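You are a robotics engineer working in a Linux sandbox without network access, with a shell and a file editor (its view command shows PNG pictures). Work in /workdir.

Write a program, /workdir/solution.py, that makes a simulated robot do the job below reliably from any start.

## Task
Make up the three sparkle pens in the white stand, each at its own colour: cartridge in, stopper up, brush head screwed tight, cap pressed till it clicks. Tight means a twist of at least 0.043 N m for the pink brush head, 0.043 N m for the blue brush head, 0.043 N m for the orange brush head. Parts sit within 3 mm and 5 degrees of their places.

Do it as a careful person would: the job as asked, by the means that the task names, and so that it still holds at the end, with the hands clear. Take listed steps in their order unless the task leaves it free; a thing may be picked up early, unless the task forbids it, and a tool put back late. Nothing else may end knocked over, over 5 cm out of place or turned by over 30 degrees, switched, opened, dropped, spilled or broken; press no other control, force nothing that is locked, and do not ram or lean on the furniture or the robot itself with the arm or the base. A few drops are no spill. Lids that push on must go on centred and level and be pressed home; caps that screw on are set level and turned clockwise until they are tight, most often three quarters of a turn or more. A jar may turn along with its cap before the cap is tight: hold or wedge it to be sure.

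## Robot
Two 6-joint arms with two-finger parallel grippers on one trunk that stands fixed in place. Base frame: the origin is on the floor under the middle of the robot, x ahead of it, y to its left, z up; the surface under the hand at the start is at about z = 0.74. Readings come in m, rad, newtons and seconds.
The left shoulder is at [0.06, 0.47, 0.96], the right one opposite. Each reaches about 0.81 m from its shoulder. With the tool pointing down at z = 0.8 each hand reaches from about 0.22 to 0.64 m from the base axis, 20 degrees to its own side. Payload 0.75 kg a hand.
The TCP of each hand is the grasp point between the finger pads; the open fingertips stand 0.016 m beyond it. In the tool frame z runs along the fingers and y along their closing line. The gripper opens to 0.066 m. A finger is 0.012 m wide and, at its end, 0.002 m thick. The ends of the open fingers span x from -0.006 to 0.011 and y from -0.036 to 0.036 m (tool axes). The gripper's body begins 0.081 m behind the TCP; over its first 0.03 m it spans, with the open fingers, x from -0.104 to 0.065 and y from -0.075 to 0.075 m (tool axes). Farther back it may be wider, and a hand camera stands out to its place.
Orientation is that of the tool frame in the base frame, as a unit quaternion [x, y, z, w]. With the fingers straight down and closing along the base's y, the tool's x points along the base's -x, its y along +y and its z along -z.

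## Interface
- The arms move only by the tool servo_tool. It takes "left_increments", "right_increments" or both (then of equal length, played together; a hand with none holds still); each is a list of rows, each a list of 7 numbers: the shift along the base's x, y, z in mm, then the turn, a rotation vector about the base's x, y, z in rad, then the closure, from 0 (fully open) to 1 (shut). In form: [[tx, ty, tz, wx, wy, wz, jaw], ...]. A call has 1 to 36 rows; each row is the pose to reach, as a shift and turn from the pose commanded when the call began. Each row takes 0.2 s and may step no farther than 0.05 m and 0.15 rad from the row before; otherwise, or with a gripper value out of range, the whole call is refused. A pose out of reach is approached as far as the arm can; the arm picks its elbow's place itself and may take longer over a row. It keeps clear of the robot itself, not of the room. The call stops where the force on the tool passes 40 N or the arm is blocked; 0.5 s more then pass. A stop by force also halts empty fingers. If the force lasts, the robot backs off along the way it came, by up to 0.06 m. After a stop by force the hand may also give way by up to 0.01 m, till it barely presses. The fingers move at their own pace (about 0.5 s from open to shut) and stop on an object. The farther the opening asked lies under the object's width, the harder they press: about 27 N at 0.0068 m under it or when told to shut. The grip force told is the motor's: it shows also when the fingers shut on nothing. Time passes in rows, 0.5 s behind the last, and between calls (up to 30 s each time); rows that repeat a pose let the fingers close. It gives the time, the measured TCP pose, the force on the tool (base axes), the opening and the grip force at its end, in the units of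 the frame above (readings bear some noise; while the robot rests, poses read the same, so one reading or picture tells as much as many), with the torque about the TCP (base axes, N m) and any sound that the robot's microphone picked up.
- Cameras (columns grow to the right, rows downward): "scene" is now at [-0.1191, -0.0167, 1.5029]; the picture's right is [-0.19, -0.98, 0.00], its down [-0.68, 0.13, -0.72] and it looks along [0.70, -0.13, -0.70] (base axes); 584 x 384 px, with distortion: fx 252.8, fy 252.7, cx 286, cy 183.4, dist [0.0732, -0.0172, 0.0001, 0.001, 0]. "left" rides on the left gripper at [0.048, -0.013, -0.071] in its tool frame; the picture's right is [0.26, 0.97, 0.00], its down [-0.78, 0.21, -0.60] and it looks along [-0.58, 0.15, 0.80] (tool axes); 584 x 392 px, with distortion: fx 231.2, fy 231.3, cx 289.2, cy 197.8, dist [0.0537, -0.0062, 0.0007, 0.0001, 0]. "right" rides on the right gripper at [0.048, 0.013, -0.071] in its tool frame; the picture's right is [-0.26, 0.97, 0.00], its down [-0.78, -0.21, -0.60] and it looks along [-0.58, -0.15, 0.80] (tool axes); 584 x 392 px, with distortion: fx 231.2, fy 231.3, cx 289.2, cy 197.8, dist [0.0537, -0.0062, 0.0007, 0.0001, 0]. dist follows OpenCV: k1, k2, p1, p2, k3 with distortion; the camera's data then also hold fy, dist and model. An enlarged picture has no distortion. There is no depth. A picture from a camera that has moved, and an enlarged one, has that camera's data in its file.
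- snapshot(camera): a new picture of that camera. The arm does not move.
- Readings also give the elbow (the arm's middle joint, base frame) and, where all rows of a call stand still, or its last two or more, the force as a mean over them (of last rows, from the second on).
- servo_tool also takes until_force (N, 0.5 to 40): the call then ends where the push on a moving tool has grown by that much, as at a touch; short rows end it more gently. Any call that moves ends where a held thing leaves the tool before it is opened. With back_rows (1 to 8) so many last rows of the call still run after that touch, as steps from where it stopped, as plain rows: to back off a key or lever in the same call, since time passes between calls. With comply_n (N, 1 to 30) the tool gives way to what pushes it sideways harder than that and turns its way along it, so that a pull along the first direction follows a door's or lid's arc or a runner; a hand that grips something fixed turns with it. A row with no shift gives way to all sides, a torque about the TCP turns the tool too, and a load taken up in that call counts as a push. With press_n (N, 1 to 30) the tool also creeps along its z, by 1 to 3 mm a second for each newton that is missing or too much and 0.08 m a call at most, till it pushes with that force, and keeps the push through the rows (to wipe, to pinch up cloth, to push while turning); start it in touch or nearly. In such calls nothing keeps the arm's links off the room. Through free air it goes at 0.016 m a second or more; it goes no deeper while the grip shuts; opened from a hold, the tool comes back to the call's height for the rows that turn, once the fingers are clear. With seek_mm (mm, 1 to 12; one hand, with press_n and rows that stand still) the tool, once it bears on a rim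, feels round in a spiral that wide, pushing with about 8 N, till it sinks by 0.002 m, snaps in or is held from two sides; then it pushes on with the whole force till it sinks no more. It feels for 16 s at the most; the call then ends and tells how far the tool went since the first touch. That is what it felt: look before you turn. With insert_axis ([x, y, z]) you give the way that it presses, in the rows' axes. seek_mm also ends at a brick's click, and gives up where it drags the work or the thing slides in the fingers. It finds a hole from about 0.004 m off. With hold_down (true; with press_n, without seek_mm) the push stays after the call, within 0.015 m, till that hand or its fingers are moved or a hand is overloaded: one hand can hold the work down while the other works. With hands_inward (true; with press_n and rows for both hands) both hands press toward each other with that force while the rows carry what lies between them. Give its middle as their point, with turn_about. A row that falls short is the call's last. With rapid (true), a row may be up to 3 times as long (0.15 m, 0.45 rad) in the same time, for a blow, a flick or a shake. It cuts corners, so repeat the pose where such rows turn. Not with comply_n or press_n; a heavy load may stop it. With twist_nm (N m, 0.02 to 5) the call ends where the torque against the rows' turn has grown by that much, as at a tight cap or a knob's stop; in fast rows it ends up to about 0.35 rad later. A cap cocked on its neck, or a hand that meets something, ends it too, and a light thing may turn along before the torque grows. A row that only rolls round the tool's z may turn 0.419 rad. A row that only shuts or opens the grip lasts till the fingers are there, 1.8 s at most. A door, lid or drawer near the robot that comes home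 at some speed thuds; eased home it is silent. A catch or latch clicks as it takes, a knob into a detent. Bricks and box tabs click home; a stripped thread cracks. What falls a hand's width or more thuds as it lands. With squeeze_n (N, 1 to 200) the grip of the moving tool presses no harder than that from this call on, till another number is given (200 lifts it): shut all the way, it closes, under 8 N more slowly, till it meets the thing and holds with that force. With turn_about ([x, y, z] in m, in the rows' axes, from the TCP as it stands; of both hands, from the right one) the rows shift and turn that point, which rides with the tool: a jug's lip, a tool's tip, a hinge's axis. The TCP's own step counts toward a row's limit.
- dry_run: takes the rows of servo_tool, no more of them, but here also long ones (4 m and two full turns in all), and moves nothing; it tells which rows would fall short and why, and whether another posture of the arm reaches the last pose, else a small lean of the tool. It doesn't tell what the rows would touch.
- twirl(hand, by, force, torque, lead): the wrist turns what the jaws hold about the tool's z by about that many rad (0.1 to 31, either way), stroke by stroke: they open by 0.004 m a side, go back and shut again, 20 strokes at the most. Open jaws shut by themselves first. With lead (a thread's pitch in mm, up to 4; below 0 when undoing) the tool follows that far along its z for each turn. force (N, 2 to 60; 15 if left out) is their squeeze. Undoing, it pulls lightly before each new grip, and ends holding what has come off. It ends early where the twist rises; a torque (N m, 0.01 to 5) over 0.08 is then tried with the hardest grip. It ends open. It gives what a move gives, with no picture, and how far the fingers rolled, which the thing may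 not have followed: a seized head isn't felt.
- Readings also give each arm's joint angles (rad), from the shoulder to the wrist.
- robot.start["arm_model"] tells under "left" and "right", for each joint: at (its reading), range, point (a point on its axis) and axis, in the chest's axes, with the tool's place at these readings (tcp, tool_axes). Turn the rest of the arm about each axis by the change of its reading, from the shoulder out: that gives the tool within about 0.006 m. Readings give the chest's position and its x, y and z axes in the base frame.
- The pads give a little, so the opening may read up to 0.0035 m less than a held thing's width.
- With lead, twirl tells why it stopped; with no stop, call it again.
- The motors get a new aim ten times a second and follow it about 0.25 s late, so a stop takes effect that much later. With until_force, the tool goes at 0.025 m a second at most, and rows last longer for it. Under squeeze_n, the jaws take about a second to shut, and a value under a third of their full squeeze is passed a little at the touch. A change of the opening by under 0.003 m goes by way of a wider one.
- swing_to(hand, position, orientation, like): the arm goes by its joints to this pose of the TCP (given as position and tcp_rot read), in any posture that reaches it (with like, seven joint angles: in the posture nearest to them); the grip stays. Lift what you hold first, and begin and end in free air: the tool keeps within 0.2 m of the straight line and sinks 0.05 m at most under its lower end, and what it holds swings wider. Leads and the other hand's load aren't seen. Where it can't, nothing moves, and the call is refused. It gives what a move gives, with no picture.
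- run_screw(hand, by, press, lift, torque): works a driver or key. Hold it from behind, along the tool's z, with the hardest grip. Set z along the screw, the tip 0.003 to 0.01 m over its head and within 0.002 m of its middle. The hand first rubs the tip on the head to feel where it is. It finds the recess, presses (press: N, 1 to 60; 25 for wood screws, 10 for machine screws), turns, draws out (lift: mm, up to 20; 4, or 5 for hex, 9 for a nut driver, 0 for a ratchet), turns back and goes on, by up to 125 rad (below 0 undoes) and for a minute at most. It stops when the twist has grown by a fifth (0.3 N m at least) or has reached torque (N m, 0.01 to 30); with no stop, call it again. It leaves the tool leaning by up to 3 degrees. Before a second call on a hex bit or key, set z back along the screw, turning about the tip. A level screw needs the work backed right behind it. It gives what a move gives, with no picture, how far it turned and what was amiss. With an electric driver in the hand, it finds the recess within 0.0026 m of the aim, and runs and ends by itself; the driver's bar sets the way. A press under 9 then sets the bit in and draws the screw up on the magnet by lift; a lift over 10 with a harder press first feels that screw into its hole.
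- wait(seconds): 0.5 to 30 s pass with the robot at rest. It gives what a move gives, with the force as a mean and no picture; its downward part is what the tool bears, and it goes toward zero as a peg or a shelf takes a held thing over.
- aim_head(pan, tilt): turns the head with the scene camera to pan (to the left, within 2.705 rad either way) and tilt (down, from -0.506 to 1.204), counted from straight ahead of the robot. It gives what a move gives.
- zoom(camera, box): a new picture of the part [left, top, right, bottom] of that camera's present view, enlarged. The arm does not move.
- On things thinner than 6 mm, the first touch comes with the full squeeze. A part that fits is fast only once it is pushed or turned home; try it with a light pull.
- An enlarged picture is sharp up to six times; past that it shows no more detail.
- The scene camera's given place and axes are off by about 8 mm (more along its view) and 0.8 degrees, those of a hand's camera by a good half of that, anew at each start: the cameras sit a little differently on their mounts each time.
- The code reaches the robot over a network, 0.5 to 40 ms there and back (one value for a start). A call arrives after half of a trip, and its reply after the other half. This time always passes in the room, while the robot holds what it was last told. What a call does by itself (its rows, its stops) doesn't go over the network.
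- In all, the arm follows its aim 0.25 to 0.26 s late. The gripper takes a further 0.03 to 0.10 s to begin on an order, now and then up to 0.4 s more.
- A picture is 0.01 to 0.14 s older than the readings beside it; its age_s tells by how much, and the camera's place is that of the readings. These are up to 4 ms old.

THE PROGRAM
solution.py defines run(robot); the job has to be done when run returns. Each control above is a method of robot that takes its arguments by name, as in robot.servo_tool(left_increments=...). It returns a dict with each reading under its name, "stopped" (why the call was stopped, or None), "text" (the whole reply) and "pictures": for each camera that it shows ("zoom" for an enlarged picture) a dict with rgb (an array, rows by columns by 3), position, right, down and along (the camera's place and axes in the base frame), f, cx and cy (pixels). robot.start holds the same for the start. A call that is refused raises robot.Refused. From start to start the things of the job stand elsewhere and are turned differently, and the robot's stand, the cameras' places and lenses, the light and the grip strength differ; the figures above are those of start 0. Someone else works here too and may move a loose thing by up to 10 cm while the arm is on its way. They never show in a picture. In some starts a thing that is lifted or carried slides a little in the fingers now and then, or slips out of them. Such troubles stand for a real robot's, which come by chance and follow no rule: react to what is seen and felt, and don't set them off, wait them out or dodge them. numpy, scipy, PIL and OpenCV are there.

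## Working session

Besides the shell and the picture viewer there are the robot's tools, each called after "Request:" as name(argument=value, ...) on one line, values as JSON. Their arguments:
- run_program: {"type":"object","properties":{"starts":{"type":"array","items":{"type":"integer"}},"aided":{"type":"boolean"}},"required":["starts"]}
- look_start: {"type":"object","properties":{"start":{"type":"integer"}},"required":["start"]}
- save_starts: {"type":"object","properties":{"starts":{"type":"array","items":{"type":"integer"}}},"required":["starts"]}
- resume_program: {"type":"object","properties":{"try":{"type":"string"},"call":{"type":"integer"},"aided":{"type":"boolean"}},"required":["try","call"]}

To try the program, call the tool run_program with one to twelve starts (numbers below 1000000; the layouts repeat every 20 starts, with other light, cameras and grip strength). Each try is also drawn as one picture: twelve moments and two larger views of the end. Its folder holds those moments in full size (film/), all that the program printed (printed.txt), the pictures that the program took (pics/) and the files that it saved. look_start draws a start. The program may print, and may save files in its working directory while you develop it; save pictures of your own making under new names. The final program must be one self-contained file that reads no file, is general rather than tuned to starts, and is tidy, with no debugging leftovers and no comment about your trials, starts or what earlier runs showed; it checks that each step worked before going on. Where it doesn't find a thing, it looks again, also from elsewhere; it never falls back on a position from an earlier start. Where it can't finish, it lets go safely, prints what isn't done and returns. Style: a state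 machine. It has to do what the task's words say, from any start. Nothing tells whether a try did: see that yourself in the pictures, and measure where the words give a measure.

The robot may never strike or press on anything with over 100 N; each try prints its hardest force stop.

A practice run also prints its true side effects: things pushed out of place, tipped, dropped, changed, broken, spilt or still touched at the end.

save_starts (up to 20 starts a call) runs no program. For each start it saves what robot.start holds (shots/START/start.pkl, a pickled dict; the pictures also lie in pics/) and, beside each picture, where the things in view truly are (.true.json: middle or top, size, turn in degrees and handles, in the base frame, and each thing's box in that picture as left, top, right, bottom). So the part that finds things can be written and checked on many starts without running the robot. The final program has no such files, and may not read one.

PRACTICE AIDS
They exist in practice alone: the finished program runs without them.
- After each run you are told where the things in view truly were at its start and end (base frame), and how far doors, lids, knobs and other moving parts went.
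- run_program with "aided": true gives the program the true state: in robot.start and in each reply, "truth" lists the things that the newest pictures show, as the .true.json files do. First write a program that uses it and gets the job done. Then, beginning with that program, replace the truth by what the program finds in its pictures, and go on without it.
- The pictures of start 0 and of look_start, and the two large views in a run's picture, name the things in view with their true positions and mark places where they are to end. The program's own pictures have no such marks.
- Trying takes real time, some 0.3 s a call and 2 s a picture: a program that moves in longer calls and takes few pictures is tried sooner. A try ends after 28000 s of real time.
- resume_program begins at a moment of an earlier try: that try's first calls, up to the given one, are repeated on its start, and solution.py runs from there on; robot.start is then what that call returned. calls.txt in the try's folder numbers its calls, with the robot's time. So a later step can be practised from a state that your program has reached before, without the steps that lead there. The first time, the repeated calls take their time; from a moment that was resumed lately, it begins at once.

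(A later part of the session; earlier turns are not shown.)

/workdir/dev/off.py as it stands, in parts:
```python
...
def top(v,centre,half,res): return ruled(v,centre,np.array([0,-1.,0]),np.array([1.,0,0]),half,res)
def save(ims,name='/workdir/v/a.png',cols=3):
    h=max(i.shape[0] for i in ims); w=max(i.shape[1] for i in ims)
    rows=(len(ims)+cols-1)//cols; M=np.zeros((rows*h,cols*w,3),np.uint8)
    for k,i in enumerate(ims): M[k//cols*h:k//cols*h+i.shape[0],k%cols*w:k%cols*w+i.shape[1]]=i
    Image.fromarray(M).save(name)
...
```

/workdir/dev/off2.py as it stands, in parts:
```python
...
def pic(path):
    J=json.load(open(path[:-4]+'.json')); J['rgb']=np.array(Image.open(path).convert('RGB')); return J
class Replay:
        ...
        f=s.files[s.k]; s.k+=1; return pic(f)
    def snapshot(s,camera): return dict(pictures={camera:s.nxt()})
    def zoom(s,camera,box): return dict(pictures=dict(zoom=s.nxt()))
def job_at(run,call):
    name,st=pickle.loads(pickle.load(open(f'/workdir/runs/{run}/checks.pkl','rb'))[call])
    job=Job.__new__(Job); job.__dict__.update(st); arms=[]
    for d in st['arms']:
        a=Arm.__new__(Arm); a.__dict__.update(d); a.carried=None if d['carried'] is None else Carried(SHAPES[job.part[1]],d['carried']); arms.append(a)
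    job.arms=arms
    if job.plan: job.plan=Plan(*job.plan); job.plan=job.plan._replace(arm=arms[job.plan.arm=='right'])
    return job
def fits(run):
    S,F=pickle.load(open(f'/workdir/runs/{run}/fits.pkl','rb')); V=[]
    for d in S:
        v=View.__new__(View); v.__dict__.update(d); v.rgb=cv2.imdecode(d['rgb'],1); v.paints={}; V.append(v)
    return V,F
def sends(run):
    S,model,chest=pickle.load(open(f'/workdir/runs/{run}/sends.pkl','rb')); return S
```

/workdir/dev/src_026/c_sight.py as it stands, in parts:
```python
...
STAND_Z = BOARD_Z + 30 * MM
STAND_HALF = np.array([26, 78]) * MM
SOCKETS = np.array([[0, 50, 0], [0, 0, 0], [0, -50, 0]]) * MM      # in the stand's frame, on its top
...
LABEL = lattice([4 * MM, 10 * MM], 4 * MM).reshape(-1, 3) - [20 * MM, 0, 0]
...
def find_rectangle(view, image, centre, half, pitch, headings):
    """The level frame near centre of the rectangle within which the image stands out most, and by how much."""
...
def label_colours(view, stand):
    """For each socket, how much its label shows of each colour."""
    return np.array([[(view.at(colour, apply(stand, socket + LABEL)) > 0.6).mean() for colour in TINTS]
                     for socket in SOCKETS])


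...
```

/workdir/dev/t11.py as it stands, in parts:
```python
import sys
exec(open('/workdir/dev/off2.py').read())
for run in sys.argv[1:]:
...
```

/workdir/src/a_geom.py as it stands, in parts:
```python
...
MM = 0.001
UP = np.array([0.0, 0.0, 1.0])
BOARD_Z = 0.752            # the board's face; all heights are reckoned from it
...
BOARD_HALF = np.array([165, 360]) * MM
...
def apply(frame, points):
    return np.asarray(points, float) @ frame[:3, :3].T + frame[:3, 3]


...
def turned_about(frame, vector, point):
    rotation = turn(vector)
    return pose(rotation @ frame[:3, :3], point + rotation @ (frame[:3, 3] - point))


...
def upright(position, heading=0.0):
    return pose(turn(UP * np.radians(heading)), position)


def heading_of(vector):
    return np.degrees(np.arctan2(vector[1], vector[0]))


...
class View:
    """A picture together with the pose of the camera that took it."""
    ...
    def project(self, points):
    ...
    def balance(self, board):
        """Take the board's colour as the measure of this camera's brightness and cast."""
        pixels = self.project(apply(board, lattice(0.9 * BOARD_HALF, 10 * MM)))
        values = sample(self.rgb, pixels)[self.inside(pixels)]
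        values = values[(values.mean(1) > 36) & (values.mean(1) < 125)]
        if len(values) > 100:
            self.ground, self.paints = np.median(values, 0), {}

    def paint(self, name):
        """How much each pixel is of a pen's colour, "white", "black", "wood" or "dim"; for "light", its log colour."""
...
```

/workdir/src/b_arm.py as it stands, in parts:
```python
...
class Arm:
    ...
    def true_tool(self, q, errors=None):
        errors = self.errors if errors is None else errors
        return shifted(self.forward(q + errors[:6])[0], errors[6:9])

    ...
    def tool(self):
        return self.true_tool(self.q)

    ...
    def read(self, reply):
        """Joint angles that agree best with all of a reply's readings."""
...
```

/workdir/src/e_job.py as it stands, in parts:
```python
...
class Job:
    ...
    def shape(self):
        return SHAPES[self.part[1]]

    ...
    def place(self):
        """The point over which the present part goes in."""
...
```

```bash
cd /workdir; head -20 runs/029_start38/log.txt | cut -c1-200; head -12 runs/029_start26/log.txt | cut -c1-200; ls runs/029_start38/pics | head -40; sed -n 130,270p src/a_geom.py
```

```text
[0 t=0 r=0] clear_view None
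[4 t=9 r=6] find_board None
   stock False   0
   pano shot 0
   stock False   0
   pano shot 1
   stock False   0
   pano shot 2
   stock False   0
   pano shot 3
   stock False   0
   pano shot 4
   EXC Trouble('the board with the stand is not to be seen')
[85 t=9 r=72] recover None
[85 t=9 r=72] clear_view None
[89 t=31 r=75] find_board None
   stock False   0
   pano shot 5
   stock False   0
   pano shot 6
[0 t=0 r=0] clear_view None
[4 t=9 r=6] find_board None
   stock False   0
   pano shot 0
   stock False   0
   pano shot 1
   EXC Trouble('the board with the stand is not to be seen')
[69 t=9 r=60] recover None
[69 t=9 r=60] clear_view None
[73 t=28 r=62] find_board None
   stock False   0
   pano shot 2
000_left.json
000_left.png
000_right.json
000_right.png
000_scene.json
000_scene.png
008_scene.json
008_scene.png
009_zoom.json
009_zoom.png
010_zoom.json
010_zoom.png
011_zoom.json
011_zoom.png
012_zoom.json
012_zoom.png
013_zoom.json
013_zoom.png
014_zoom.json
014_zoom.png
015_zoom.json
015_zoom.png
016_zoom.json
016_zoom.png
017_zoom.json
017_zoom.png
018_zoom.json
018_zoom.png
019_zoom.json
019_zoom.png
020_zoom.json
020_zoom.png
022_scene.json
022_scene.png
023_zoom.json
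023_zoom.png
024_zoom.json
024_zoom.png
025_zoom.json
025_zoom.png
        k1, k2, p1, p2 = self.dist[:4]
        r2 = x * x + y * y
        g = 1 + k1 * r2 + k2 * r2 * r2
        bent = np.stack([x * g + 2 * p1 * x * y + p2 * (r2 + 2 * x * x),
                         y * g + 2 * p2 * x * y + p1 * (r2 + 2 * y * y)], -1)
        return bent * self.matrix.diagonal()[:2] + self.matrix[:2, 2]

    def rays(self, pixels):
        flat = cv2.undistortPoints(np.asarray(pixels, float).reshape(-1, 1, 2), self.matrix, self.dist)[:, 0]
        return unit(np.c_[flat, np.ones(len(flat))] @ self.frame[:3, :3].T)

    def on_level(self, pixels, z):
        rays = self.rays(pixels)
        return self.eye + rays * ((z - self.eye[2]) / np.minimum(rays[:, 2], -1e-3))[:, None]

    def inside(self, pixels, margin=2):
        height, width = self.rgb.shape[:2]
        return ((pixels >= margin) & (pixels <= np.array([width, height]) - 1 - margin)).all(-1)

    def at(self, paint, points):
        return sample(self.paint(paint), self.project(points))

    def balance(self, board):
        """Take the board's colour as the measure of this camera's brightness and cast."""
        pixels = self.project(apply(board, lattice(0.9 * BOARD_HALF, 10 * MM)))
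        values = sample(self.rgb, pixels)[self.inside(pixels)]
        values = values[(values.mean(1) > 36) & (values.mean(1) < 125)]
        if len(values) > 100:
            self.ground, self.paints = np.median(values, 0), {}

    def paint(self, name):
        """How much each pixel is of a pen's colour, "white", "black", "wood" or "dim"; for "light", its log colour."""
        if not self.paints:
            light = cv2.GaussianBlur(self.rgb.astype(np.float32), (0, 0), 0.7)
            level = np.log((light + 12) / (self.ground + 12)) + [0, 0, 0.07]
            chroma = level[..., [0, 2]] - level[..., [1]]
            bright, warm = light.mean(2) / self.ground.mean(), chroma @ TINTS["orange"][0]
            grey = ramp(np.linalg.norm(chroma, axis=2), 0.22, 0.12)
            self.paints = {key: ramp(chroma @ way - least, -0.28, 0.28) for key, (way, least) in TINTS.items()}
            self.paints["orange"] *= np.maximum(ramp(chroma[..., 1], 0.0, -0.08), ramp(warm, 0.2, 0.1))
            self.paints.update(white=ramp(bright, 1.0, 2.2) * grey, black=ramp(bright, 1.0, 0.7) * grey,
                               dim=1 - ramp(bright, 0.5, 3.6) * grey, light=level.astype(np.float32),
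                               wood=ramp(warm, 0.06, 0.12) * ramp(warm, 0.27, 0.21) * ramp(bright, 1.0, 1.5))
        return self.paints[name]


def sample(image, pixels):
    """The image's values at pixels, an array of any shape that ends in (column, row)."""
    flat = pixels.reshape(-1, 2).astype(np.float32)
    count = len(flat)
    flat = np.r_[flat, np.zeros((-count % 512, 2), np.float32)].reshape(-1, 512, 2)
    values = cv2.remap(image, flat, None, cv2.INTER_LINEAR, borderMode=cv2.BORDER_REPLICATE)
    return values.reshape((-1,) + image.shape[2:])[:count].reshape(pixels.shape[:-1] + image.shape[2:])


def fine_lines(rgb):
    """Points on thin pale lines that run over an even ground, and the lines' directions there."""
    smooth = cv2.GaussianBlur(np.log(rgb.astype(np.float32).mean(2) + 12), (0, 0), 1.1)
    gy, gx = np.gradient(smooth)
    gxy, gxx = np.gradient(gx)
    gyy = np.gradient(gy, axis=0)
    spread = np.hypot((gxx - gyy) / 2, gxy)
    low, high = (gxx + gyy) / 2 - spread, (gxx + gyy) / 2 + spread
    cos2, sin2 = [cv2.GaussianBlur(a * (low < 0), (0, 0), 2.0) for a in (gxx - gyy, 2 * gxy)]
    angle = np.arctan2(sin2, cos2) / 2 + np.pi / 2
    nx, ny = np.cos(angle), np.sin(angle)
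    bend = gxx * nx * nx + 2 * gxy * nx * ny + gyy * ny * ny
    offset = -(gx * nx + gy * ny) / np.minimum(bend, -1e-9)
    window = np.ones((7, 7))
    even = cv2.dilate(smooth, window) - cv2.erode(smooth, window) < 0.55
    keep = even & (bend < -0.004) & (np.abs(offset) < 0.6) & (np.abs(high) < -0.6 * low)
    keep &= smooth < np.log(0.62 * np.percentile(rgb.mean(2), 99) + 12)
    keep[:3] = keep[-3:] = keep[:, :3] = keep[:, -3:] = False
    rows, columns = np.nonzero(keep)
    return np.c_[columns + (offset * nx)[keep], rows + (offset * ny)[keep]], np.c_[-ny[keep], nx[keep]]


def fit_grid(view, board, rough):
    """The camera's pose that lays the pictured lines on the board's grid, and the fit's weight matrix.

    A rough fit starts from a pose that may be degrees off, and is right but for whole cells.
    None where too little of the grid shows.
    """
    pixels, along = fine_lines(view.rgb)
    if len(pixels) < 200:
        return None
    to_board = board[:3, :3]
    rays = view.rays(pixels) @ to_board
    planes = unit(np.cross(rays, view.rays(pixels + along) @ to_board))
    eye = apply(inverse(board), view.eye)
    spots = eye - rays * (eye[2] / np.minimum(rays[:, 2], -1e-3))[:, None]
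    keep = (rays[:, 2] < -0.2) & (np.abs(spots[:, :2]) < BOARD_HALF + (0.03 if rough else 0)).all(1)
    rays, planes, rotation = rays[keep], planes[keep], np.eye(3)
    if len(rays) < 200:
        return None
    for scale in (0.15, 0.1, 0.07, 0.05, 0.04, 0.03, 0.03) if rough else ():
        normals = planes @ rotation.T
        lines = np.eye(3)[np.abs(normals[:, :2]).argmin(1)]
        error, slope = (normals * lines).sum(1), np.cross(normals, lines)
        weighted = slope.T / (1 + (error / scale) ** 2) ** 2
        rotation = turn(-np.linalg.solve(weighted @ slope + 0.3 * np.eye(3), weighted @ error)) @ rotation
    normals = np.abs(planes @ rotation.T)[:, :2]
    keep = normals.min(1) < 0.12
    rays, across = rays[keep], normals[keep].argmax(1)
    index = np.arange(len(rays))
    if len(rays) < 200 or min(across.sum(), (1 - across).sum()) < 40:
        return None
    if rough:
        few, rises, best = index[::len(index) // 700 + 1], np.arange(-30, 31) * MM, (0,)
        for lean in np.radians(np.mgrid[-2:2.1:0.5, -2:2.1:0.5].reshape(2, -1).T):
            trial = turn([*lean, 0]) @ rotation
            leaned = rays[few] @ trial.T
            reach = -leaned[np.arange(len(few)), across[few]] / leaned[:, 2]
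            phase = np.exp(2j * np.pi / GRID * (eye[across[few]] + reach * (eye[2] + rises[:, None])))
            sums = np.stack([phase[:, across[few] == k].sum(1) for k in (0, 1)], 1)
            k = np.abs(sums).sum(1).argmax()
            if np.abs(sums[k]).sum() > best[0]:
                best = np.abs(sums[k]).sum(), trial, np.r_[-np.angle(sums[k]) * GRID / (2 * np.pi), rises[k]]
        rotation, eye = best[1], eye + best[2]
    lines = np.eye(3)[1 - across]
    for scale in np.array([6, 4, 3, 2, 1.5, 1, 0.7, 0.5, 0.5, 0.5]):
        seen = rays @ rotation.T
        spots = eye - seen * (eye[2] / seen[:, 2])[:, None]
        to_line = np.tile([0, 0, -eye[2]], (len(index), 1))
        to_line[index, across] = np.round(spots[index, across] / GRID) * GRID - eye[across]
        normals = np.cross(lines, to_line)
        distance = np.linalg.norm(normals, axis=1, keepdims=True)
        error = (normals / distance * seen).sum(1) * view.f
        slope = np.c_[np.cross(lines, seen), np.cross(seen, normals)] / distance * view.f
        weighted = slope.T / (1 + (error / scale) ** 2) ** 2
        weight = weighted @ slope
        step = -np.linalg.solve(weight + np.diag([1e3] * 3 + [10] * 3), weighted @ error)
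        eye, rotation = eye + step[:3], turn(step[3:]) @ rotation
    good = np.abs(error) < 0.8
    if good.mean() < 0.5 or min(good[across == 0].sum(), good[across == 1].sum()) < 40:
        return None
    eye[:2] -= np.round((eye - apply(inverse(board), view.eye))[:2] / GRID) * GRID
    axes = np.kron(np.eye(2), to_board)
    return pose(to_board @ rotation @ to_board.T @ view.frame[:3, :3], apply(board, eye)), axes @ weight @ axes.T
```

```bash
cd /workdir; cat dev/off.py | head -50; cat > dev/t12.py <<'E'
import sys
exec(open('/workdir/dev/off2.py').read())
ims=[]
for run,first in (('029_start38',8),('029_start26',8),('029_start35',8)):
    R=Replay(run,first); ahead=np.array([0.42,0,BOARD_Z])
    wide=View(R.snapshot('scene')['pictures']['scene']); wide.balance(upright(ahead))
    board,contrast=find_rectangle(wide,-wide.paint('wood'),ahead,BOARD_HALF,4*MM,range(-10,11))
    print(run,wide.ground,board[:3,3],heading_of(board[:3,0]),contrast)
    a=wide.rgb.copy(); c=wide.project(apply(board,[(x*BOARD_HALF[0],y*BOARD_HALF[1],0) for x,y in((1,1),(1,-1),(-1,-1),(-1,1))]))
    cv2.polylines(a,[c.astype(np.int32)],True,(0,255,0),1)
    ims.append(np.concatenate([a,np.uint8(wide.paint('wood')*255)[...,None].repeat(3,2)],1))
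Image.fromarray(np.concatenate(ims)).save('/workdir/v/a.png')
E
python3 dev/t12.py
```

```text
import pickle,sys,os
sys.path.insert(0,'/workdir')
import glob
exec(open('/workdir/src/a_geom.py').read())
np.set_printoptions(suppress=True,precision=2,linewidth=200)
from PIL import Image
def shots(run):
    S=pickle.load(open(glob.glob(f'/workdir/runs/{run:03d}_*/shots.pkl')[0] if isinstance(run,int) else run,'rb'))
    for s in S:
        v=View.__new__(View); v.ground=np.array([60.,60,65]); v.__dict__.update(s['view']); v.paints={}; s['v']=v
    return S
def rectify(v,centre,ex,ey,half,res):
    "picture on the plane through centre with axes ex (right), ey (up)"
    nx,ny=int(half[0]/res),int(half[1]/res)
    gx,gy=np.meshgrid(np.arange(-nx,nx+1)*res,-np.arange(-ny,ny+1)*res)
    P=centre+gx[...,None]*ex+gy[...,None]*ey
    im=sample(v.rgb,v.project(P)).copy()
    return im,(nx,ny)
def ruled(v,centre,ex,ey,half,res,step=2*MM):
    im,(nx,ny)=rectify(v,centre,ex,ey,half,res); ov=im.copy()
    for k in range(-60,61):
        c=(255,255,0) if k%5==0 else (0,255,255)
        x=int(round(nx+k*step/res)); y=int(round(ny-k*step/res))
        if 0<=x<im.shape[1]: ov[:,x]=c
        if 0<=y<im.shape[0]: ov[y,:]=c
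    im=(0.75*im+0.25*ov).astype(np.uint8); cv2.circle(im,(nx,ny),3,(255,0,0),-1)
    return im
def side(v,centre,half,res):
    d=centre-v.eye; d[2]=0; d=unit(d); return ruled(v,centre,np.cross(d,UP),UP,half,res)
def top(v,centre,half,res): return ruled(v,centre,np.array([0,-1.,0]),np.array([1.,0,0]),half,res)
def save(ims,name='/workdir/v/a.png',cols=3):
    h=max(i.shape[0] for i in ims); w=max(i.shape[1] for i in ims)
    rows=(len(ims)+cols-1)//cols; M=np.zeros((rows*h,cols*w,3),np.uint8)
    for k,i in enumerate(ims): M[k//cols*h:k//cols*h+i.shape[0],k%cols*w:k%cols*w+i.shape[1]]=i
    Image.fromarray(M).save(name)
exec(open('/workdir/src/b_arm.py').read())
class Fake:
    def __init__(s,n): s.start=pickle.load(open(f'/workdir/shots/{n%20}/start.pkl','rb'))
import json
def truth(n):
    T={}
    for f in glob.glob(f'/workdir/shots/{n%20}/**/*.true.json',recursive=True):
        J=json.load(open(f)); J=J if isinstance(J,list) else J.get('things',J)
        for t in J:
            if 'centre' in t: T[t['name']]=t
    return T

exec(open('/workdir/src/c_sight.py').read())
def draw(v,items,scale=1,crop=None):
    im=cv2.resize(v.rgb,None,fx=scale,fy=scale,interpolation=cv2.INTER_CUBIC) if scale!=1 else v.rgb.copy()
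029_start38 [85. 81. 88.] [0.41 0.01 0.75] 1.0 0.7614946069295265
029_start26 [73. 74. 81.] [ 0.08 -0.57  0.75] 2.0 0.5504480520280163
029_start35 [70. 65. 63.] [ 0.35 -0.09  0.75] 0.0 0.4549788073975811
```

View /workdir/v/a.png

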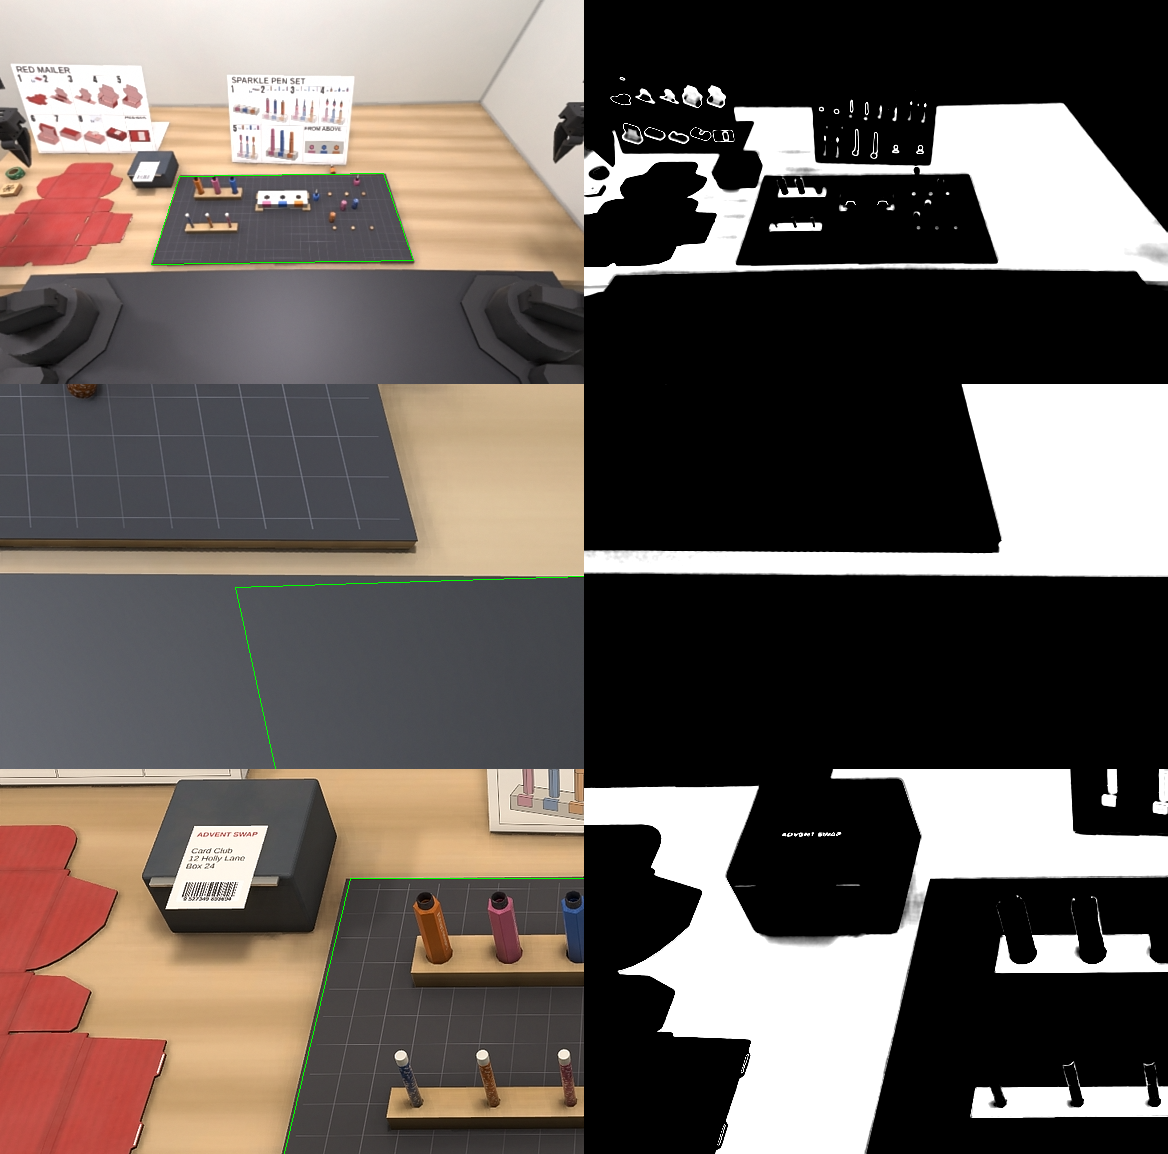

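```bash
cd /workdir; cat > dev/t12.py <<'E'
import sys
exec(open('/workdir/dev/off2.py').read())
ims=[]
for run,ks,c in (('029_start38',(0,1),(0.40,0.02)),('029_start26',(0,1,2),(0.40,0.07)),('029_start35',(0,),(0.35,-0.08))):
    V,F=fits(run)
    for k in ks:
        view=V[k]; centre=np.r_[c,BOARD_Z]
        stand, contrast = find_rectangle(view, -view.paint("dim"), centre + (STAND_Z - BOARD_Z) * UP, STAND_HALF, 2 * MM, np.arange(-45, 46, 3))
        stand = max((stand, turned_about(stand, np.pi * UP, stand[:3, 3])), key=lambda s: label_colours(view, s).sum())
        print(run,k,view.ground,stand[:3,3]/MM,heading_of(stand[:3,0]),contrast,label_colours(view,stand).ravel(),(view.eye-view.told[:3,3])/MM)
        a=view.rgb.copy(); P=view.project(apply(stand,[(x*STAND_HALF[0],y*STAND_HALF[1],0) for x,y in((1,1),(1,-1),(-1,-1),(-1,1))]))
        cv2.polylines(a,[P.astype(np.int32)],True,(0,255,0),1)
        for s in SOCKETS:
            for p in view.project(apply(stand,s+LABEL)): a[int(p[1]),int(p[0])]=(0,0,0)
        m=view.project(centre+[0.04,0,0.03]).astype(int); ims.append(a[m[1]-110:m[1]+110,m[0]-200:m[0]+200])
save(ims)
E
python3 dev/t12.py
```

```text
029_start38 0 [93. 87. 94.] [438.  22. 782.] 0.0 0.36821030592780046 [0.   0.   0.   0.   0.67 0.   0.   0.   0.  ] [ 0.  -0.  -1.7]
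029_start38 1 [109.  101.5 110. ] [442.  12. 782.] 0.0 0.26744013920973986 [0.   0.   0.   0.   0.67 0.   0.   0.   0.  ] [ 0.    0.   -1.84]
029_start26 0 [102. 101. 110.] [438.  66. 782.] 0.0 0.3012054886070856 [0.67 0.   0.   0.   0.67 0.   0.   0.   0.  ] [  0.    -0.   -13.59]
029_start26 1 [80. 80. 87.] [442.  66. 782.] 0.0 0.40681728016246443 [0.67 0.   0.   0.   0.67 0.   0.   0.   0.67] [ -0.    -0.   -13.35]
029_start26 2 [112. 113. 123.] [110.09  99.7  782.  ] -45.0 0.04732141107378429 [0. 0. 0. 0. 0. 0. 0. 0. 0.] [0.   0.   8.52]
029_start35 0 [73. 68. 67.] [392. -70. 782.] 0.0 0.5189349692840872 [1. 0. 0. 0. 1. 0. 0. 0. 1.] [ 0.   -0.   12.51]
```

View /workdir/v/a.png

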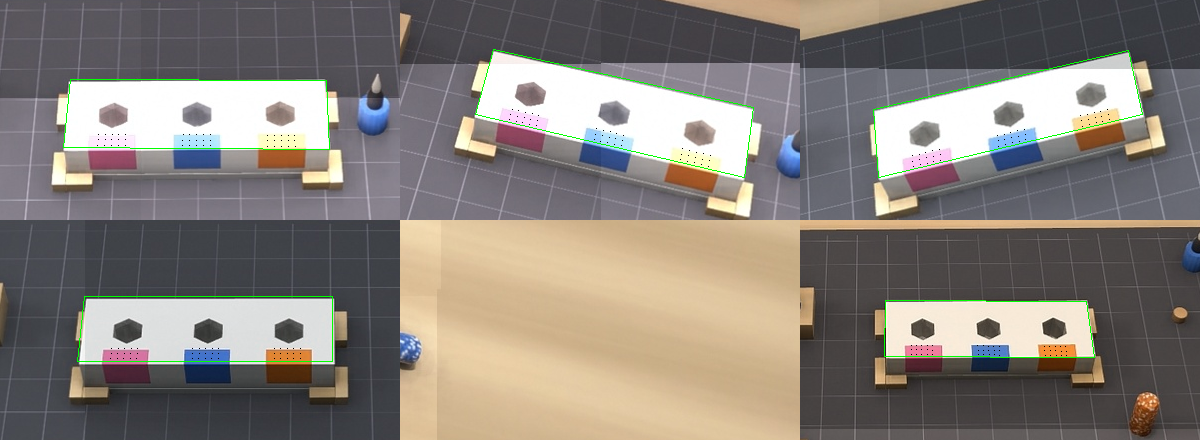

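```bash
cd /workdir; cat > dev/t13.py <<'E'
import sys
exec(open('/workdir/dev/off2.py').read())
def backdrop(z,w):
    R=z.told[:3,:3].T@w.told[:3,:3]
    m=cv2.initUndistortRectifyMap(w.matrix,w.dist,R,z.matrix,z.rgb.shape[1::-1],cv2.CV_32FC1)
    return cv2.remap(w.rgb,*m,cv2.INTER_LINEAR,borderMode=cv2.BORDER_REPLICATE)
for run in sys.argv[1:]:
    G={}; P=[]
    for f in sorted(glob.glob(f'/workdir/runs/{run}/pics/*.png'),key=lambda f:int(os.path.basename(f).split('_')[0]))[3:260]:
        v=View(pic(f)); cam=f[:-4].split('_')[-1]
        if cam!='zoom': w,wc=v,cam; continue
        b=backdrop(v,w)[::6,::6].astype(float); z=cv2.blur(v.rgb,(5,5))[::6,::6].astype(float); ok=(z>20)&(z<235)&(b<235)
        g=np.median(z[ok]/np.maximum(b[ok],1)); G.setdefault(wc,[]).append((g,(z.max(2)>248).mean()))
        if g>1.3 and len(P)<2: P.append([(int(lo),round(np.median(z[(b>=lo)&(b<lo+12)])/(lo+6),2)) for lo in range(30,240,24) if ((b>=lo)&(b<lo+12)).sum()>10])
    print(run,{k:(np.percentile(np.array(x)[:,0],[0,25,50,75,100]),np.max(np.array(x)[:,1]).round(2)) for k,x in G.items()}); print(P)
E
python3 dev/t13.py 029_start38 029_start26 029_start35 026_start6 026_start18 | sed 's/np.float64//g;s/array//g'
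```

```text
029_start38 {'scene': (([0.77, 1.03, 1.08, 1.42, 1.64]), (0.31))}
[[(30, (1.81)), (54, (1.57)), (78, (1.54)), (102, (1.19)), (126, (1.4)), (150, (1.45)), (174, (1.39)), (198, (1.25)), (222, (1.12))], [(54, (1.6)), (78, (1.4)), (102, (1.4)), (126, (1.33)), (150, (1.38)), (174, (1.4)), (198, (1.25))]]
029_start26 {'scene': (([0.92, 1.3 , 1.44, 1.85, 2.47]), (0.11)), 'left': (([1.12, 1.35, 1.42, 1.52, 1.78]), (0.16)), 'right': (([1.03, 1.19, 1.27, 1.32, 1.54]), (0.14))}
[[(54, (1.55)), (78, (1.48))], [(54, (1.92)), (78, (1.81))]]
029_start35 {'scene': (([1.03, 1.07, 1.08, 1.28, 1.48]), (0.04)), 'left': (([0.8 , 0.91, 0.97, 1.03, 1.48]), (0.08)), 'right': (([0.86, 0.91, 0.95, 1.03, 1.69]), (0.25))}
[[(30, (1.32)), (54, (1.53)), (78, (1.46)), (102, (1.36)), (126, (1.21)), (150, (1.29)), (174, (1.29))], [(30, (1.08)), (54, (1.52)), (78, (1.45)), (102, (1.37)), (126, (1.24)), (150, (1.33)), (174, (1.38)), (198, (1.25))]]
026_start6 {'scene': (([1.08, 1.1 , 1.11, 1.12, 1.67]), (0.01)), 'left': (([0.85, 0.94, 1.  , 1.07, 1.79]), (0.09)), 'right': (([0.83, 0.89, 0.96, 1.1 , 1.68]), (0.04))}
[[(30, (2.24)), (54, (1.6)), (78, (1.56)), (102, (1.58)), (126, (1.6)), (150, (1.49)), (174, (1.39))], [(30, (1.78)), (54, (1.58)), (78, (1.55)), (102, (1.54)), (126, (1.52)), (150, (1.47)), (174, (1.38))]]
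026_start18 {'scene': (([1.02, 1.02, 1.03, 1.04, 1.43]), (0.01)), 'left': (([0.86, 0.98, 1.02, 1.08, 1.52]), (0.12)), 'right': (([0.8 , 0.94, 1.01, 1.41, 2.11]), (0.03))}
[[(30, (1.28)), (54, (1.45)), (78, (1.4)), (102, (1.39)), (126, (1.48)), (150, (1.32)), (174, (1.3))], [(30, (1.43)), (54, (1.45)), (78, (1.42)), (102, (1.41)), (126, (1.47)), (150, (1.33)), (174, (1.31))]]
```

```bash
cd /workdir; for r in 35 26; do echo == $r; grep -v "stock\|pano\|stops so far" runs/029_start$r/log.txt | awk '/^\[/{p=($4=="insert")} p' | awk '/^\[/{printf "\n%s %s%s:", $1,$5,$6; next} /lower/{s=$0; sub(/.*miss/,"",s); sub(/ F.*/,"",s); gsub(/ +/," ",s); printf " %s%s", ($2=="True"?"":"X"), s}'; echo; done
```

```text
== 35

[88 ('orange','barrel'): [-2. 0.4 -0.7] X[ 0.3 0.3 -10.1] [ 0.6 2. -0.3] [-1. 4.7 -0.7]
[171 ('blue','barrel'): X[ 0.1 4.4 -29.4] X[ -0.9 1.2 -30.9] [ 0.4 0.8 -0.5] [0.1 1.4 0.1] [-0.8 2.6 -0.6]
[257 ('pink','barrel'): [-0.3 -0.1 0.2] X[ -1.1 2.9 -10.8]
[275 ('pink','barrel'): [-0.2 0.5 -0.7] X[ -0.4 2.3 -11.2]
[295 ('pink','barrel'): [ 0.5 -0.6 -0.1] [0.3 0.1 0.5] X[ -1.1 2.8 -10.8]
[319 ('pink','barrel'): [ 0.3 0.4 -0.1] X[-2.5 3.1 -9.9]
[343 ('pink','barrel'): X[ 0.6 0.4 -10.8] [0.4 0.2 0.7] [ 0.7 3.4 -0.5] [-0.2 7. -0.2]
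[421 ('orange','cartridge'): [-0.1 0. -0. ] [-0.8 0.4 -0.6] X[-4.1 -4.5 -4. ]
[534 ('blue','cartridge'): [ 1.2 1. -0.6] [ 0.3 -0.2 0.2] [ 0.5 -1.3 1.1] X[-2.8 3.3 -3.1]
[608 ('pink','cartridge'): [-0.2 -0.5 0.3] [-0.1 0.4 0.2] X[-2.7 -4.2 -3.7]
[683 ('pink','head'): [ 0.5 -0.3 0.1] [ 0.3 -0.6 -0.2]
[904 ('blue','head'): [0.3 0.5 0.5] [-0.3 0.2 0.2]
[1122 ('orange','head'): [-0.2 0.4 0.2] [-0.3 0.2 0.2]
[1330 ('pink','cap'): [ 0.8 -0.1 0.6] [0.2 0.5 0.4] [-0.1 -0.1 -0.1]
[1397 ('blue','cap'): [-0.6 0.4 0.1] [ 0.7 -0.5 0.4] [ 0.7 -0.8 -0.7]
[1463 ('orange','cap'): [0.1 0.4 0. ] [ 0.1 0. -0.5] [0.2 0. 0.1]
== 26

[214 ('orange','barrel'): [ 0.7 -0.4 0.3] X[-0.7 0.2 -6.1] [-1. 1.1 0.4] [-1.2 2.1 0.4]
[303 ('blue','barrel'): [0.4 0.7 0.3] [-0.3 0. -0.2] [-1.3 0.9 0.2] [-1.8 1.4 -0.6]
[381 ('pink','barrel'): [ 0.6 0.7 -0.1] [-0.5 -0.6 -0. ] X[ -2.7 5.5 -10.5]
[406 ('pink','barrel'): [-1.1 -0.2 -0.4] [-0.8 0.8 -0.6] [-0.6 -0.5 0.3] X[ -2.9 4. -10.3]
[439 ('pink','barrel'): [ 0.7 0.7 -0.6] [-0. 0.7 -0.1] X[ -2.5 2.7 -10.6]
[465 ('pink','barrel'): [ 1.1 0.9 -0.6] [-0.7 -0. -0. ] [-1. 2.2 -0.8] [-2.9 5. -0.5]
[541 ('orange','cartridge'): X[ -2.5 3.3 -27.9] [-0.9 -0.6 -0.2] [ 0.1 -0.2 0.6] [ 0.2 -0.6 0.4] X[-3.3 3. -2.9]
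[640 ('blue','cartridge'): [1. 1. 0.] [-0.5 0. -0.6] [ 0.4 -0.2 0. ] X[-4.1 4.2 -3.6]
[719 ('pink','cartridge'): [-0.2 -0.7 0.5] [-0.2 0.5 0.3] X[-3.3 2.5 -1.9]
[794 ('pink','head'): X[ 0.1 0.5 -27.7] X[-0.4 -2.2 -3. ]
[1035 ('blue','head'): [-0.3 -0.1 -0.4] [-0.1 -0.6 -0.5]
[1316 ('orange','head'): [ 1.1 -0.5 0.3] [ 1.1 -1.2 -0.5] [ 1.2 -0.9 -0.3] [ 1.1 -0.2 -0.3] [-0.6 -1.6 -0.6]
[1586 ('pink','cap'): [ 1.4 -1.1 -0.4] X[-0.3 0.7 -5.3] [-0.2 0.2 -0.6] [-0.9 1.2 -0.5]
[1686 ('blue','cap'): [-0.4 -0.1 -0.7] [-0.1 -0.1 0.5] [-0.1 -0.1 -0.3]
[1782 ('orange','cap'): [0.9 0.8 0. ] [1.1 0.6 0.2] [1.1 0.7 0.7]
```

```bash
cd /workdir; cat > dev/t5.py <<'E'
import sys
exec(open('/workdir/dev/off2.py').read())
np.set_printoptions(precision=1)
run=sys.argv[1]; S=sends(run)
for call in map(int,sys.argv[2:]):
    job=job_at(run,call); arm=job.plan.arm; held=arm.carried.held; print(call,job.part,arm.side,'place',job.place()/MM,'head',heading_of(np.cross(arm.tool[:3,1],UP)).round())
    for d in S:
        if d['call']>call:
            if d['state']!='insert' or d['who'][0]=='set_jaws': break
            t=arm.true_tool(d['q2']); f=t@held
            print('  ',d['who'][0][:3],'ask',d.get('shift',np.zeros(3))/MM,'foot',(f[:3,3]-np.r_[job.place()[:2],BOARD_Z])/MM,'grip',(apply(t,job.plan.point)-job.place())[:2]/MM,'ax',np.degrees(f[:2,2]),'sp%.0f'%((heading_of(f[:3,0])-heading_of(job.stand[:3,0])+30)%60-30),d['reply'][arm.side+'_force'])
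E
python3 dev/t5.py 029_start35 257 343 421 | sed 's/  */ /g'; grep -v "stock\|pano\|stops so far" runs/029_start35/log.txt | awk '/^\[2[23][0-9] /{f=1} /^\[37/{f=0} f' | grep "fit\|^\[\|watch" | cut -c1-150
```

```text
257 ('pink', 'barrel') left place [391.5 -19.7 782.3] head -60.0
 nud ask [-1.9 -0.5 -4.1] foot [ 0.4 -1. 50.9] grip [-0.5 -0.9] ax [-0.6 -1.1] sp-5 [3.4, -3.9, 0.3]
 nud ask [-0.2 0.7 -3.9] foot [ 0.1 -0.8 47.3] grip [-0.9 -0.6] ax [-0.7 -1. ] sp-5 [3.1, -4.4, 0.0]
 nud ask [ 0. 0.6 -4. ] foot [-0.7 0.6 41.6] grip [-1.7 0.7] ax [-0.6 -1.1] sp-5 [3.1, -5.2, 0.3]
 nud ask [ 0.5 -0.3 -3.4] foot [ 0.7 -0.4 39.4] grip [-0.6 0.1] ax [-0.9 -0.7] sp-5 [1.5, -1.8, 1.8]
 nud ask [-0.7 0.1 -4. ] foot [-0.2 1.1 33.9] grip [-1.5 1.5] ax [-0.9 -0.8] sp-5 [2.5, -2.9, 0.5]
 nud ask [-0.1 -0.8 -2.4] foot [ 0.3 0.1 31.3] grip [-1.2 0.9] ax [-1.1 -0.5] sp-5 [1.4, -1.6, 1.7]
 nud ask [-0.3 -0.1 -3.9] foot [ 0.9 -1.1 30.5] grip [-0.9 0.1] ax [-1.3 -0.2] sp-5 [0.8, -0.1, 5.9]
 nud ask [-0.5 0.5 -3.7] foot [ 2.1 -3.8 30.1] grip [-0.1 -2. ] ax [-1.7 0.4] sp-5 [2.7, -4.1, 9.9]
 nud ask [-0.9 2.1 -3.5] foot [ 1.9 -3.8 30. ] grip [-0.6 -1.6] ax [-1.9 0.7] sp-6 [4.2, -5.8, 9.6]
 low ask [0. 0. 0.] foot [ 1.1 -2.9 30.3] grip [-1.2 -0.9] ax [-1.8 0.6] sp-6 [3.0, -3.3, 6.5]
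 tra ask [0. 0. 0.] foot [-5.4 5.6 43.6] grip [-4.4 5.4] ax [ 1.2 -1.3] sp-0 [-3.3, 4.0, -1.7]
343 ('pink', 'barrel') left place [391.8 -19.8 782.3] head -88.0
 nud ask [ 0.1 2.2 -4.2] foot [-0.7 -2.5 49. ] grip [-0.6 3.1] ax [0.3 4.1] sp-2 [5.9, -9.5, -0.8]
 nud ask [ 1.4 2.3 -4.4] foot [ 0.5 0.6 43.7] grip [0.7 6.2] ax [0.4 4.1] sp-2 [6.3, -10.4, -0.7]
 nud ask [-0.7 -0.6 -4.1] foot [-0.1 0.9 40.4] grip [-0. 6.6] ax [0.2 4.2] sp-2 [6.4, -6.3, -2.0]
 nud ask [-0.1 -0.7 -4.5] foot [-1.7 2.2 32.5] grip [-1.6 7.8] ax [0.3 4.2] sp-2 [2.6, -4.5, -1.8]
 nud ask [ 1.2 -1.4 -1.2] foot [ 0.4 -1.6 39.2] grip [0.1 4.7] ax [-0.1 4.7] sp-3 [-6.3, 5.8, -0.4]
 low ask [0. 0. 0.] foot [-0.6 -0.4 42.3] grip [-0.5 5.5] ax [0.2 4.4] sp-3 [-3.9, 4.6, -1.3]
 nud ask [ 0. 0. 22.] foot [ 2.6 -4. 70.8] grip [2.7 1.9] ax [0.2 4.3] sp-3 [-3.8, 4.0, -1.1]
 nud ask [-1.7 2.6 -3.9] foot [-0.6 0.9 57.7] grip [-0.4 6.4] ax [0.3 4. ] sp-2 [7.8, -10.8, -0.7]
 nud ask [ 0.4 -0.6 -3.7] foot [-0.3 0.5 55. ] grip [-0.3 6.3] ax [0.2 4.3] sp-2 [6.5, -8.0, -1.4]
 nud ask [ 0.2 -0.3 -3.9] foot [ 0.3 -0.2 51.8] grip [0.1 5.9] ax [-0. 4.5] sp-2 [4.2, -6.5, -0.7]
 nud ask [-0.2 0.1 -4.1] foot [-0.2 -0.1 47.4] grip [-0.5 6.1] ax [-0.1 4.6] sp-2 [3.8, -5.1, -0.1]
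 nud ask [ 0.2 0.1 -4. ] foot [-0.5 -0. 42.8] grip [-0.8 6.4] ax [-0.1 4.8] sp-3 [3.7, -5.3, 1.1]
 nud ask [ 0.5 0.2 -3.8] foot [-0.6 0.1 39.5] grip [-1.1 6.7] ax [-0.2 5. ] sp-3 [2.0, -3.2, 0.4]
 nud ask [ 0.6 0.1 -4. ] foot [ 0.4 -1.5 38.6] grip [-0.4 5.5] ax [-0.5 5.3] sp-3 [0.7, -2.1, 1.8]
 nud ask [ 0. 1.1 -3.6] foot [ 0.8 -0.5 35.9] grip [0.1 6.5] ax [-0.5 5.4] sp-3 [1.3, -1.2, 1.8]
 nud ask [-0.7 0.2 -4.4] foot [-0.4 -0.2 30.8] grip [-1.2 7. ] ax [-0.5 5.4] sp-3 [1.5, -4.0, 1.9]
 nud ask [ 0.3 0.2 -3.8] foot [-0.7 -0.7 30. ] grip [-1.5 6.5] ax [-0.5 5.5] sp-3 [-1.1, -0.6, 3.1]
 nud ask [ 0.7 0.6 -3.5] foot [-1.3 -1. 27.1] grip [-2.1 6.4] ax [-0.5 5.7] sp-3 [0.0, -1.4, 3.0]
 nud ask [ 1.2 0.9 -3.8] foot [-1.2 -1.2 25.9] grip [-1.9 6.4] ax [-0.4 5.8] sp-3 [-1.9, 0.7, 4.7]
 nud ask [ 1.2 1. -3.2] foot [-1. -1.7 24.2] grip [-1.7 6.1] ax [-0.5 6.1] sp-3 [-0.8, -1.8, 6.7]
 nud ask [ 1.1 1.3 -4.7] foot [-0.6 -2.6 22.4] grip [-1.4 5.5] ax [-0.5 6.3] sp-3 [-1.3, -0.2, 7.8]
 nud ask [ 1. 1.9 -2.9] foot [-0.7 -3.5 20.3] grip [-1.5 5. ] ax [-0.5 6.6] sp-3 [-0.5, -3.3, 7.6]
 nud ask [ 1.3 2.4 -1.2] foot [-0.7 -3.4 20. ] grip [-1.4 5.1] ax [-0.5 6.7] sp-3 [-1.7, -3.6, 5.5]
 nud ask [ 0.6 1.2 -6. ] foot [-0.4 -4.5 17.6] grip [-1.3 4.5] ax [-0.6 7.1] sp-3 [-1.4, -2.7, 9.9]
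 nud ask [ 0.6 1.5 -9.6] foot [ 0.2 -6.6 11.4] grip [-1. 3.] ax [-0.9 7.6] sp-3 [-1.2, -5.4, 9.5]
 nud ask [ 0.6 2.2 -3.4] foot [ 0.2 -7. 8.2] grip [-1.2 2.9] ax [-1. 8.] sp-3 [1.6, -8.5, 10.1]
421 ('orange', 'cartridge') right place [ 393.4 -119.3 848.3] head 77.0
 nud ask [ 1.1 0.2 -4.4] foot [ 1.4 1.3 116.6] grip [0.4 0.1] ax [-0.4 0. ] sp1 [0.9, 2.1, 3.0]
 nud ask [-0.9 -0.8 -3.8] foot [ 1. 0.2 112.8] grip [-0. -1.] ax [-0.5 -0. ] sp1 [0.1, 1.0, 2.7]
 nud ask [-0.9 0.1 -3.8] foot [ 1.1 0.2 108.5] grip [-0.1 -0.9] ax [-0.6 0. ] sp0 [0.8, 0.0, 2.7]
 nud ask [-0.9 0.1 -3.7] foot [ -0.7 0.1 105.6] grip [-1.8 -1. ] ax [-0.5 0.1] sp0 [0.7, 0.3, 2.1]
 nud ask [ 0.7 -0.2 -4.1] foot [ -0.7 0.7 101.3] grip [-1.7 -0.5] ax [-0.4 -0. ] sp1 [-0.1, 1.4, 1.7]
 nud ask [ 0.8 -0.8 -3.8] foot [ 0.1 -0. 97.5] grip [-0.9 -1.2] ax [-0.4 0. ] sp0 [0.9, 1.5, 2.7]
 nud ask [-0.1 0. -3.2] foot [ 0.9 0.1 94.8] grip [-0.1 -1. ] ax [-0.5 0. ] sp1 [0.3, 1.3, 2.0]
 nud ask [-0.6 0.1 -3.3] foot [ 1.2 -0.7 91.4] grip [-0. -1.9] ax [-0.6 0. ] sp0 [0.8, 0.6, 3.2]
 nud ask [-1. 0.8 -3.3] foot [-1.3 0.3 88.4] grip [-2.5 -0.8] ax [-0.6 0.1] sp0 [0.9, -0.6, 2.3]
 nud ask [ 1. -0.5 -3.4] foot [-0.8 0.3 83.5] grip [-1.7 -0.8] ax [-0.4 0.1] sp0 [-0.9, 0.2, 3.0]
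 nud ask [ 0.6 -0.4 -2. ] foot [ 0.8 -0.4 82.1] grip [-0.2 -1.5] ax [-0.4 0. ] sp0 [0.7, 1.3, 2.5]
 nud ask [-0.3 0.2 -6.6] foot [ 1.2 -0.6 75.5] grip [ 0.1 -1.8] ax [-0.5 0. ] sp-0 [0.4, 0.4, 3.2]
 nud ask [-0.5 0.4 -6.6] foot [ 0.8 0.4 69.3] grip [-0.2 -0.7] ax [-0.4 0. ] sp-0 [1.0, 0.6, 1.8]
 nud ask [-0.3 -0. -6.7] foot [-0. 0.6 62.1] grip [-1. -0.5] ax [-0.4 0.1] sp-0 [1.7, 1.0, 3.2]
 nud ask [ 0.1 -0.2 -6.6] foot [-0.3 0.5 56. ] grip [-1.4 -0.6] ax [-0.5 0. ] sp0 [1.4, 1.0, 2.4]
 nud ask [ 0.2 -0.2 -6.7] foot [ 0.2 0.3 48.9] grip [-0.9 -0.8] ax [-0.5 0. ] sp0 [0.8, 0.8, 2.6]
 nud ask [-0. -0.1 -6.6] foot [ 0.4 -0.7 42.7] grip [-0.7 -1.8] ax [-0.5 0.1] sp0 [-0.8, 0.8, 1.8]
 nud ask [-0.2 0.3 -6.8] foot [ 0.4 -0.7 36.2] grip [-0.7 -1.8] ax [-0.5 0. ] sp-0 [1.1, 1.6, 2.6]
 nud ask [-0.2 0.3 -7.2] foot [ 1.8 0.8 32.9] grip [ 0.2 -0.7] ax [-0.8 -0.3] sp-0 [0.6, -0.8, 7.4]
 nud ask [-0.6 -0.1 -3.9] foot [ 2.7 2.7 32.8] grip [1. 0.7] ax [-1. -0.7] sp-1 [-2.2, -2.1, 12.7]
 nud ask [-0.7 -0.7 -3.8] foot [ 3.8 4.4 33. ] grip [1.7 1.9] ax [-1.3 -1.1] sp-1 [-3.0, -4.8, 18.1]
 nud ask [-0.9 -1.2 -4. ] foot [ 4.3 5.3 33. ] grip [1.9 2.1] ax [-1.6 -1.6] sp-0 [-3.8, -4.8, 22.7]
 low ask [0. 0. 0.] foot [ 4.1 4.5 33. ] grip [1.6 1.5] ax [-1.6 -1.4] sp-0 [-1.7, -0.3, 13.7]
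[221 t=282 r=336] examine ('pink', 'barrel')
   fit#14 refine [418.3 139.2 751.9] ax[0.2 0.9] h-0.1 d[-1.6 -1.1 -0.1] share 0.66 len 185
   fit#15 refine [418.  138.8 752. ] ax[0.  0.6] h31.6 d[-1.9 -1.4 -0. ] share 0.68 len 191
   fit#16 refine [418.  138.8 752. ] ax[0.1 0.6] h32.8 d[-1.9 -1.4 -0. ] share 0.68 len 191
[230 t=302 r=355] choose_grasp ('pink', 'barrel')
[230 t=302 r=355] approach ('pink', 'barrel')
   fit#17 refine [417.1 139.7 752. ] ax[0.1 0.3] h31.4 d[-0.9  0.9  0. ] share 0.63 len 64
[237 t=318 r=367] pick ('pink', 'barrel')
[250 t=331 r=380] align ('pink', 'barrel')
   watch 2 h45 t29 0.34
   fit#18 measure_place [392.5 -69.7 782.3] ax[0. 0.] h1.1 d[-0.  -0.   0.1] share 0.77 len 83
   fit#19 measure_hold [393.4 -19.8 808.1] ax[-0.6 -1.1] h-4.3 d[ 0.9 -0.3  0.3] share 0.66 len 155
[257 t=342 r=393] insert ('pink', 'barrel')
[268 t=352 r=403] align ('pink', 'barrel')
   watch 2 h45 t29 0.34
   fit#20 measure_place [392.4 -69.7 782.3] ax[0. 0.] h1.1 d[-0.1  0.1  0. ] share 0.82 len 89
   fit#21 measure_hold [393.7 -19.3 807.9] ax[-0.8  0.8] h-4.2 d[ 1.2 -0.8  1.1] share 0.67 len 156
[275 t=355 r=412] insert ('pink', 'barrel')
[286 t=366 r=424] align ('pink', 'barrel')
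   watch 2 h45 t29 0.34
   fit#22 measure_place [392.3 -69.7 782.3] ax[0. 0.] h1.0 d[-0.1 -0.1  0. ] share 0.78 len 84
   fit#23 measure_hold [392.2 -18.  806.6] ax[0.5 0.6] h-9.5 d[-0.1 -0.1 -0.1] share 0.67 len 151
[295 t=372 r=433] insert ('pink', 'barrel')
[313 t=389 r=450] align ('pink', 'barrel')
   watch 2 h60 t31 0.34
   fit#24 measure_place [392.3 -69.8 782.3] ax[0. 0.] h1.0 d[ 0.  -0.1 -0. ] share 0.78 len 85
   fit#25 measure_hold [392.  -19.  809.3] ax[ 0.4 -0.5] h-8.9 d[-0.3  0.7 -0.3] share 0.69 len 162
[319 t=394 r=460] insert ('pink', 'barrel')
[333 t=408 r=473] recover ('pink', 'barrel')
[335 t=414 r=478] replan ('pink', 'barrel')
[335 t=414 r=478] align ('pink', 'barrel')
   watch 2 h30 t30 0.34
   fit#26 measure_place [392.6 -69.8 782.3] ax[0. 0.] h1.0 d[ 0.3  0.  -0.1] share 0.83 len 90
   fit#27 measure_hold [392.4 -22.7 804.5] ax[0.5 4.2] h-60.9 d[-0.9 -3.8  0.5] share 0.71 len 169
[343 t=429 r=493] insert ('pink', 'barrel')
```

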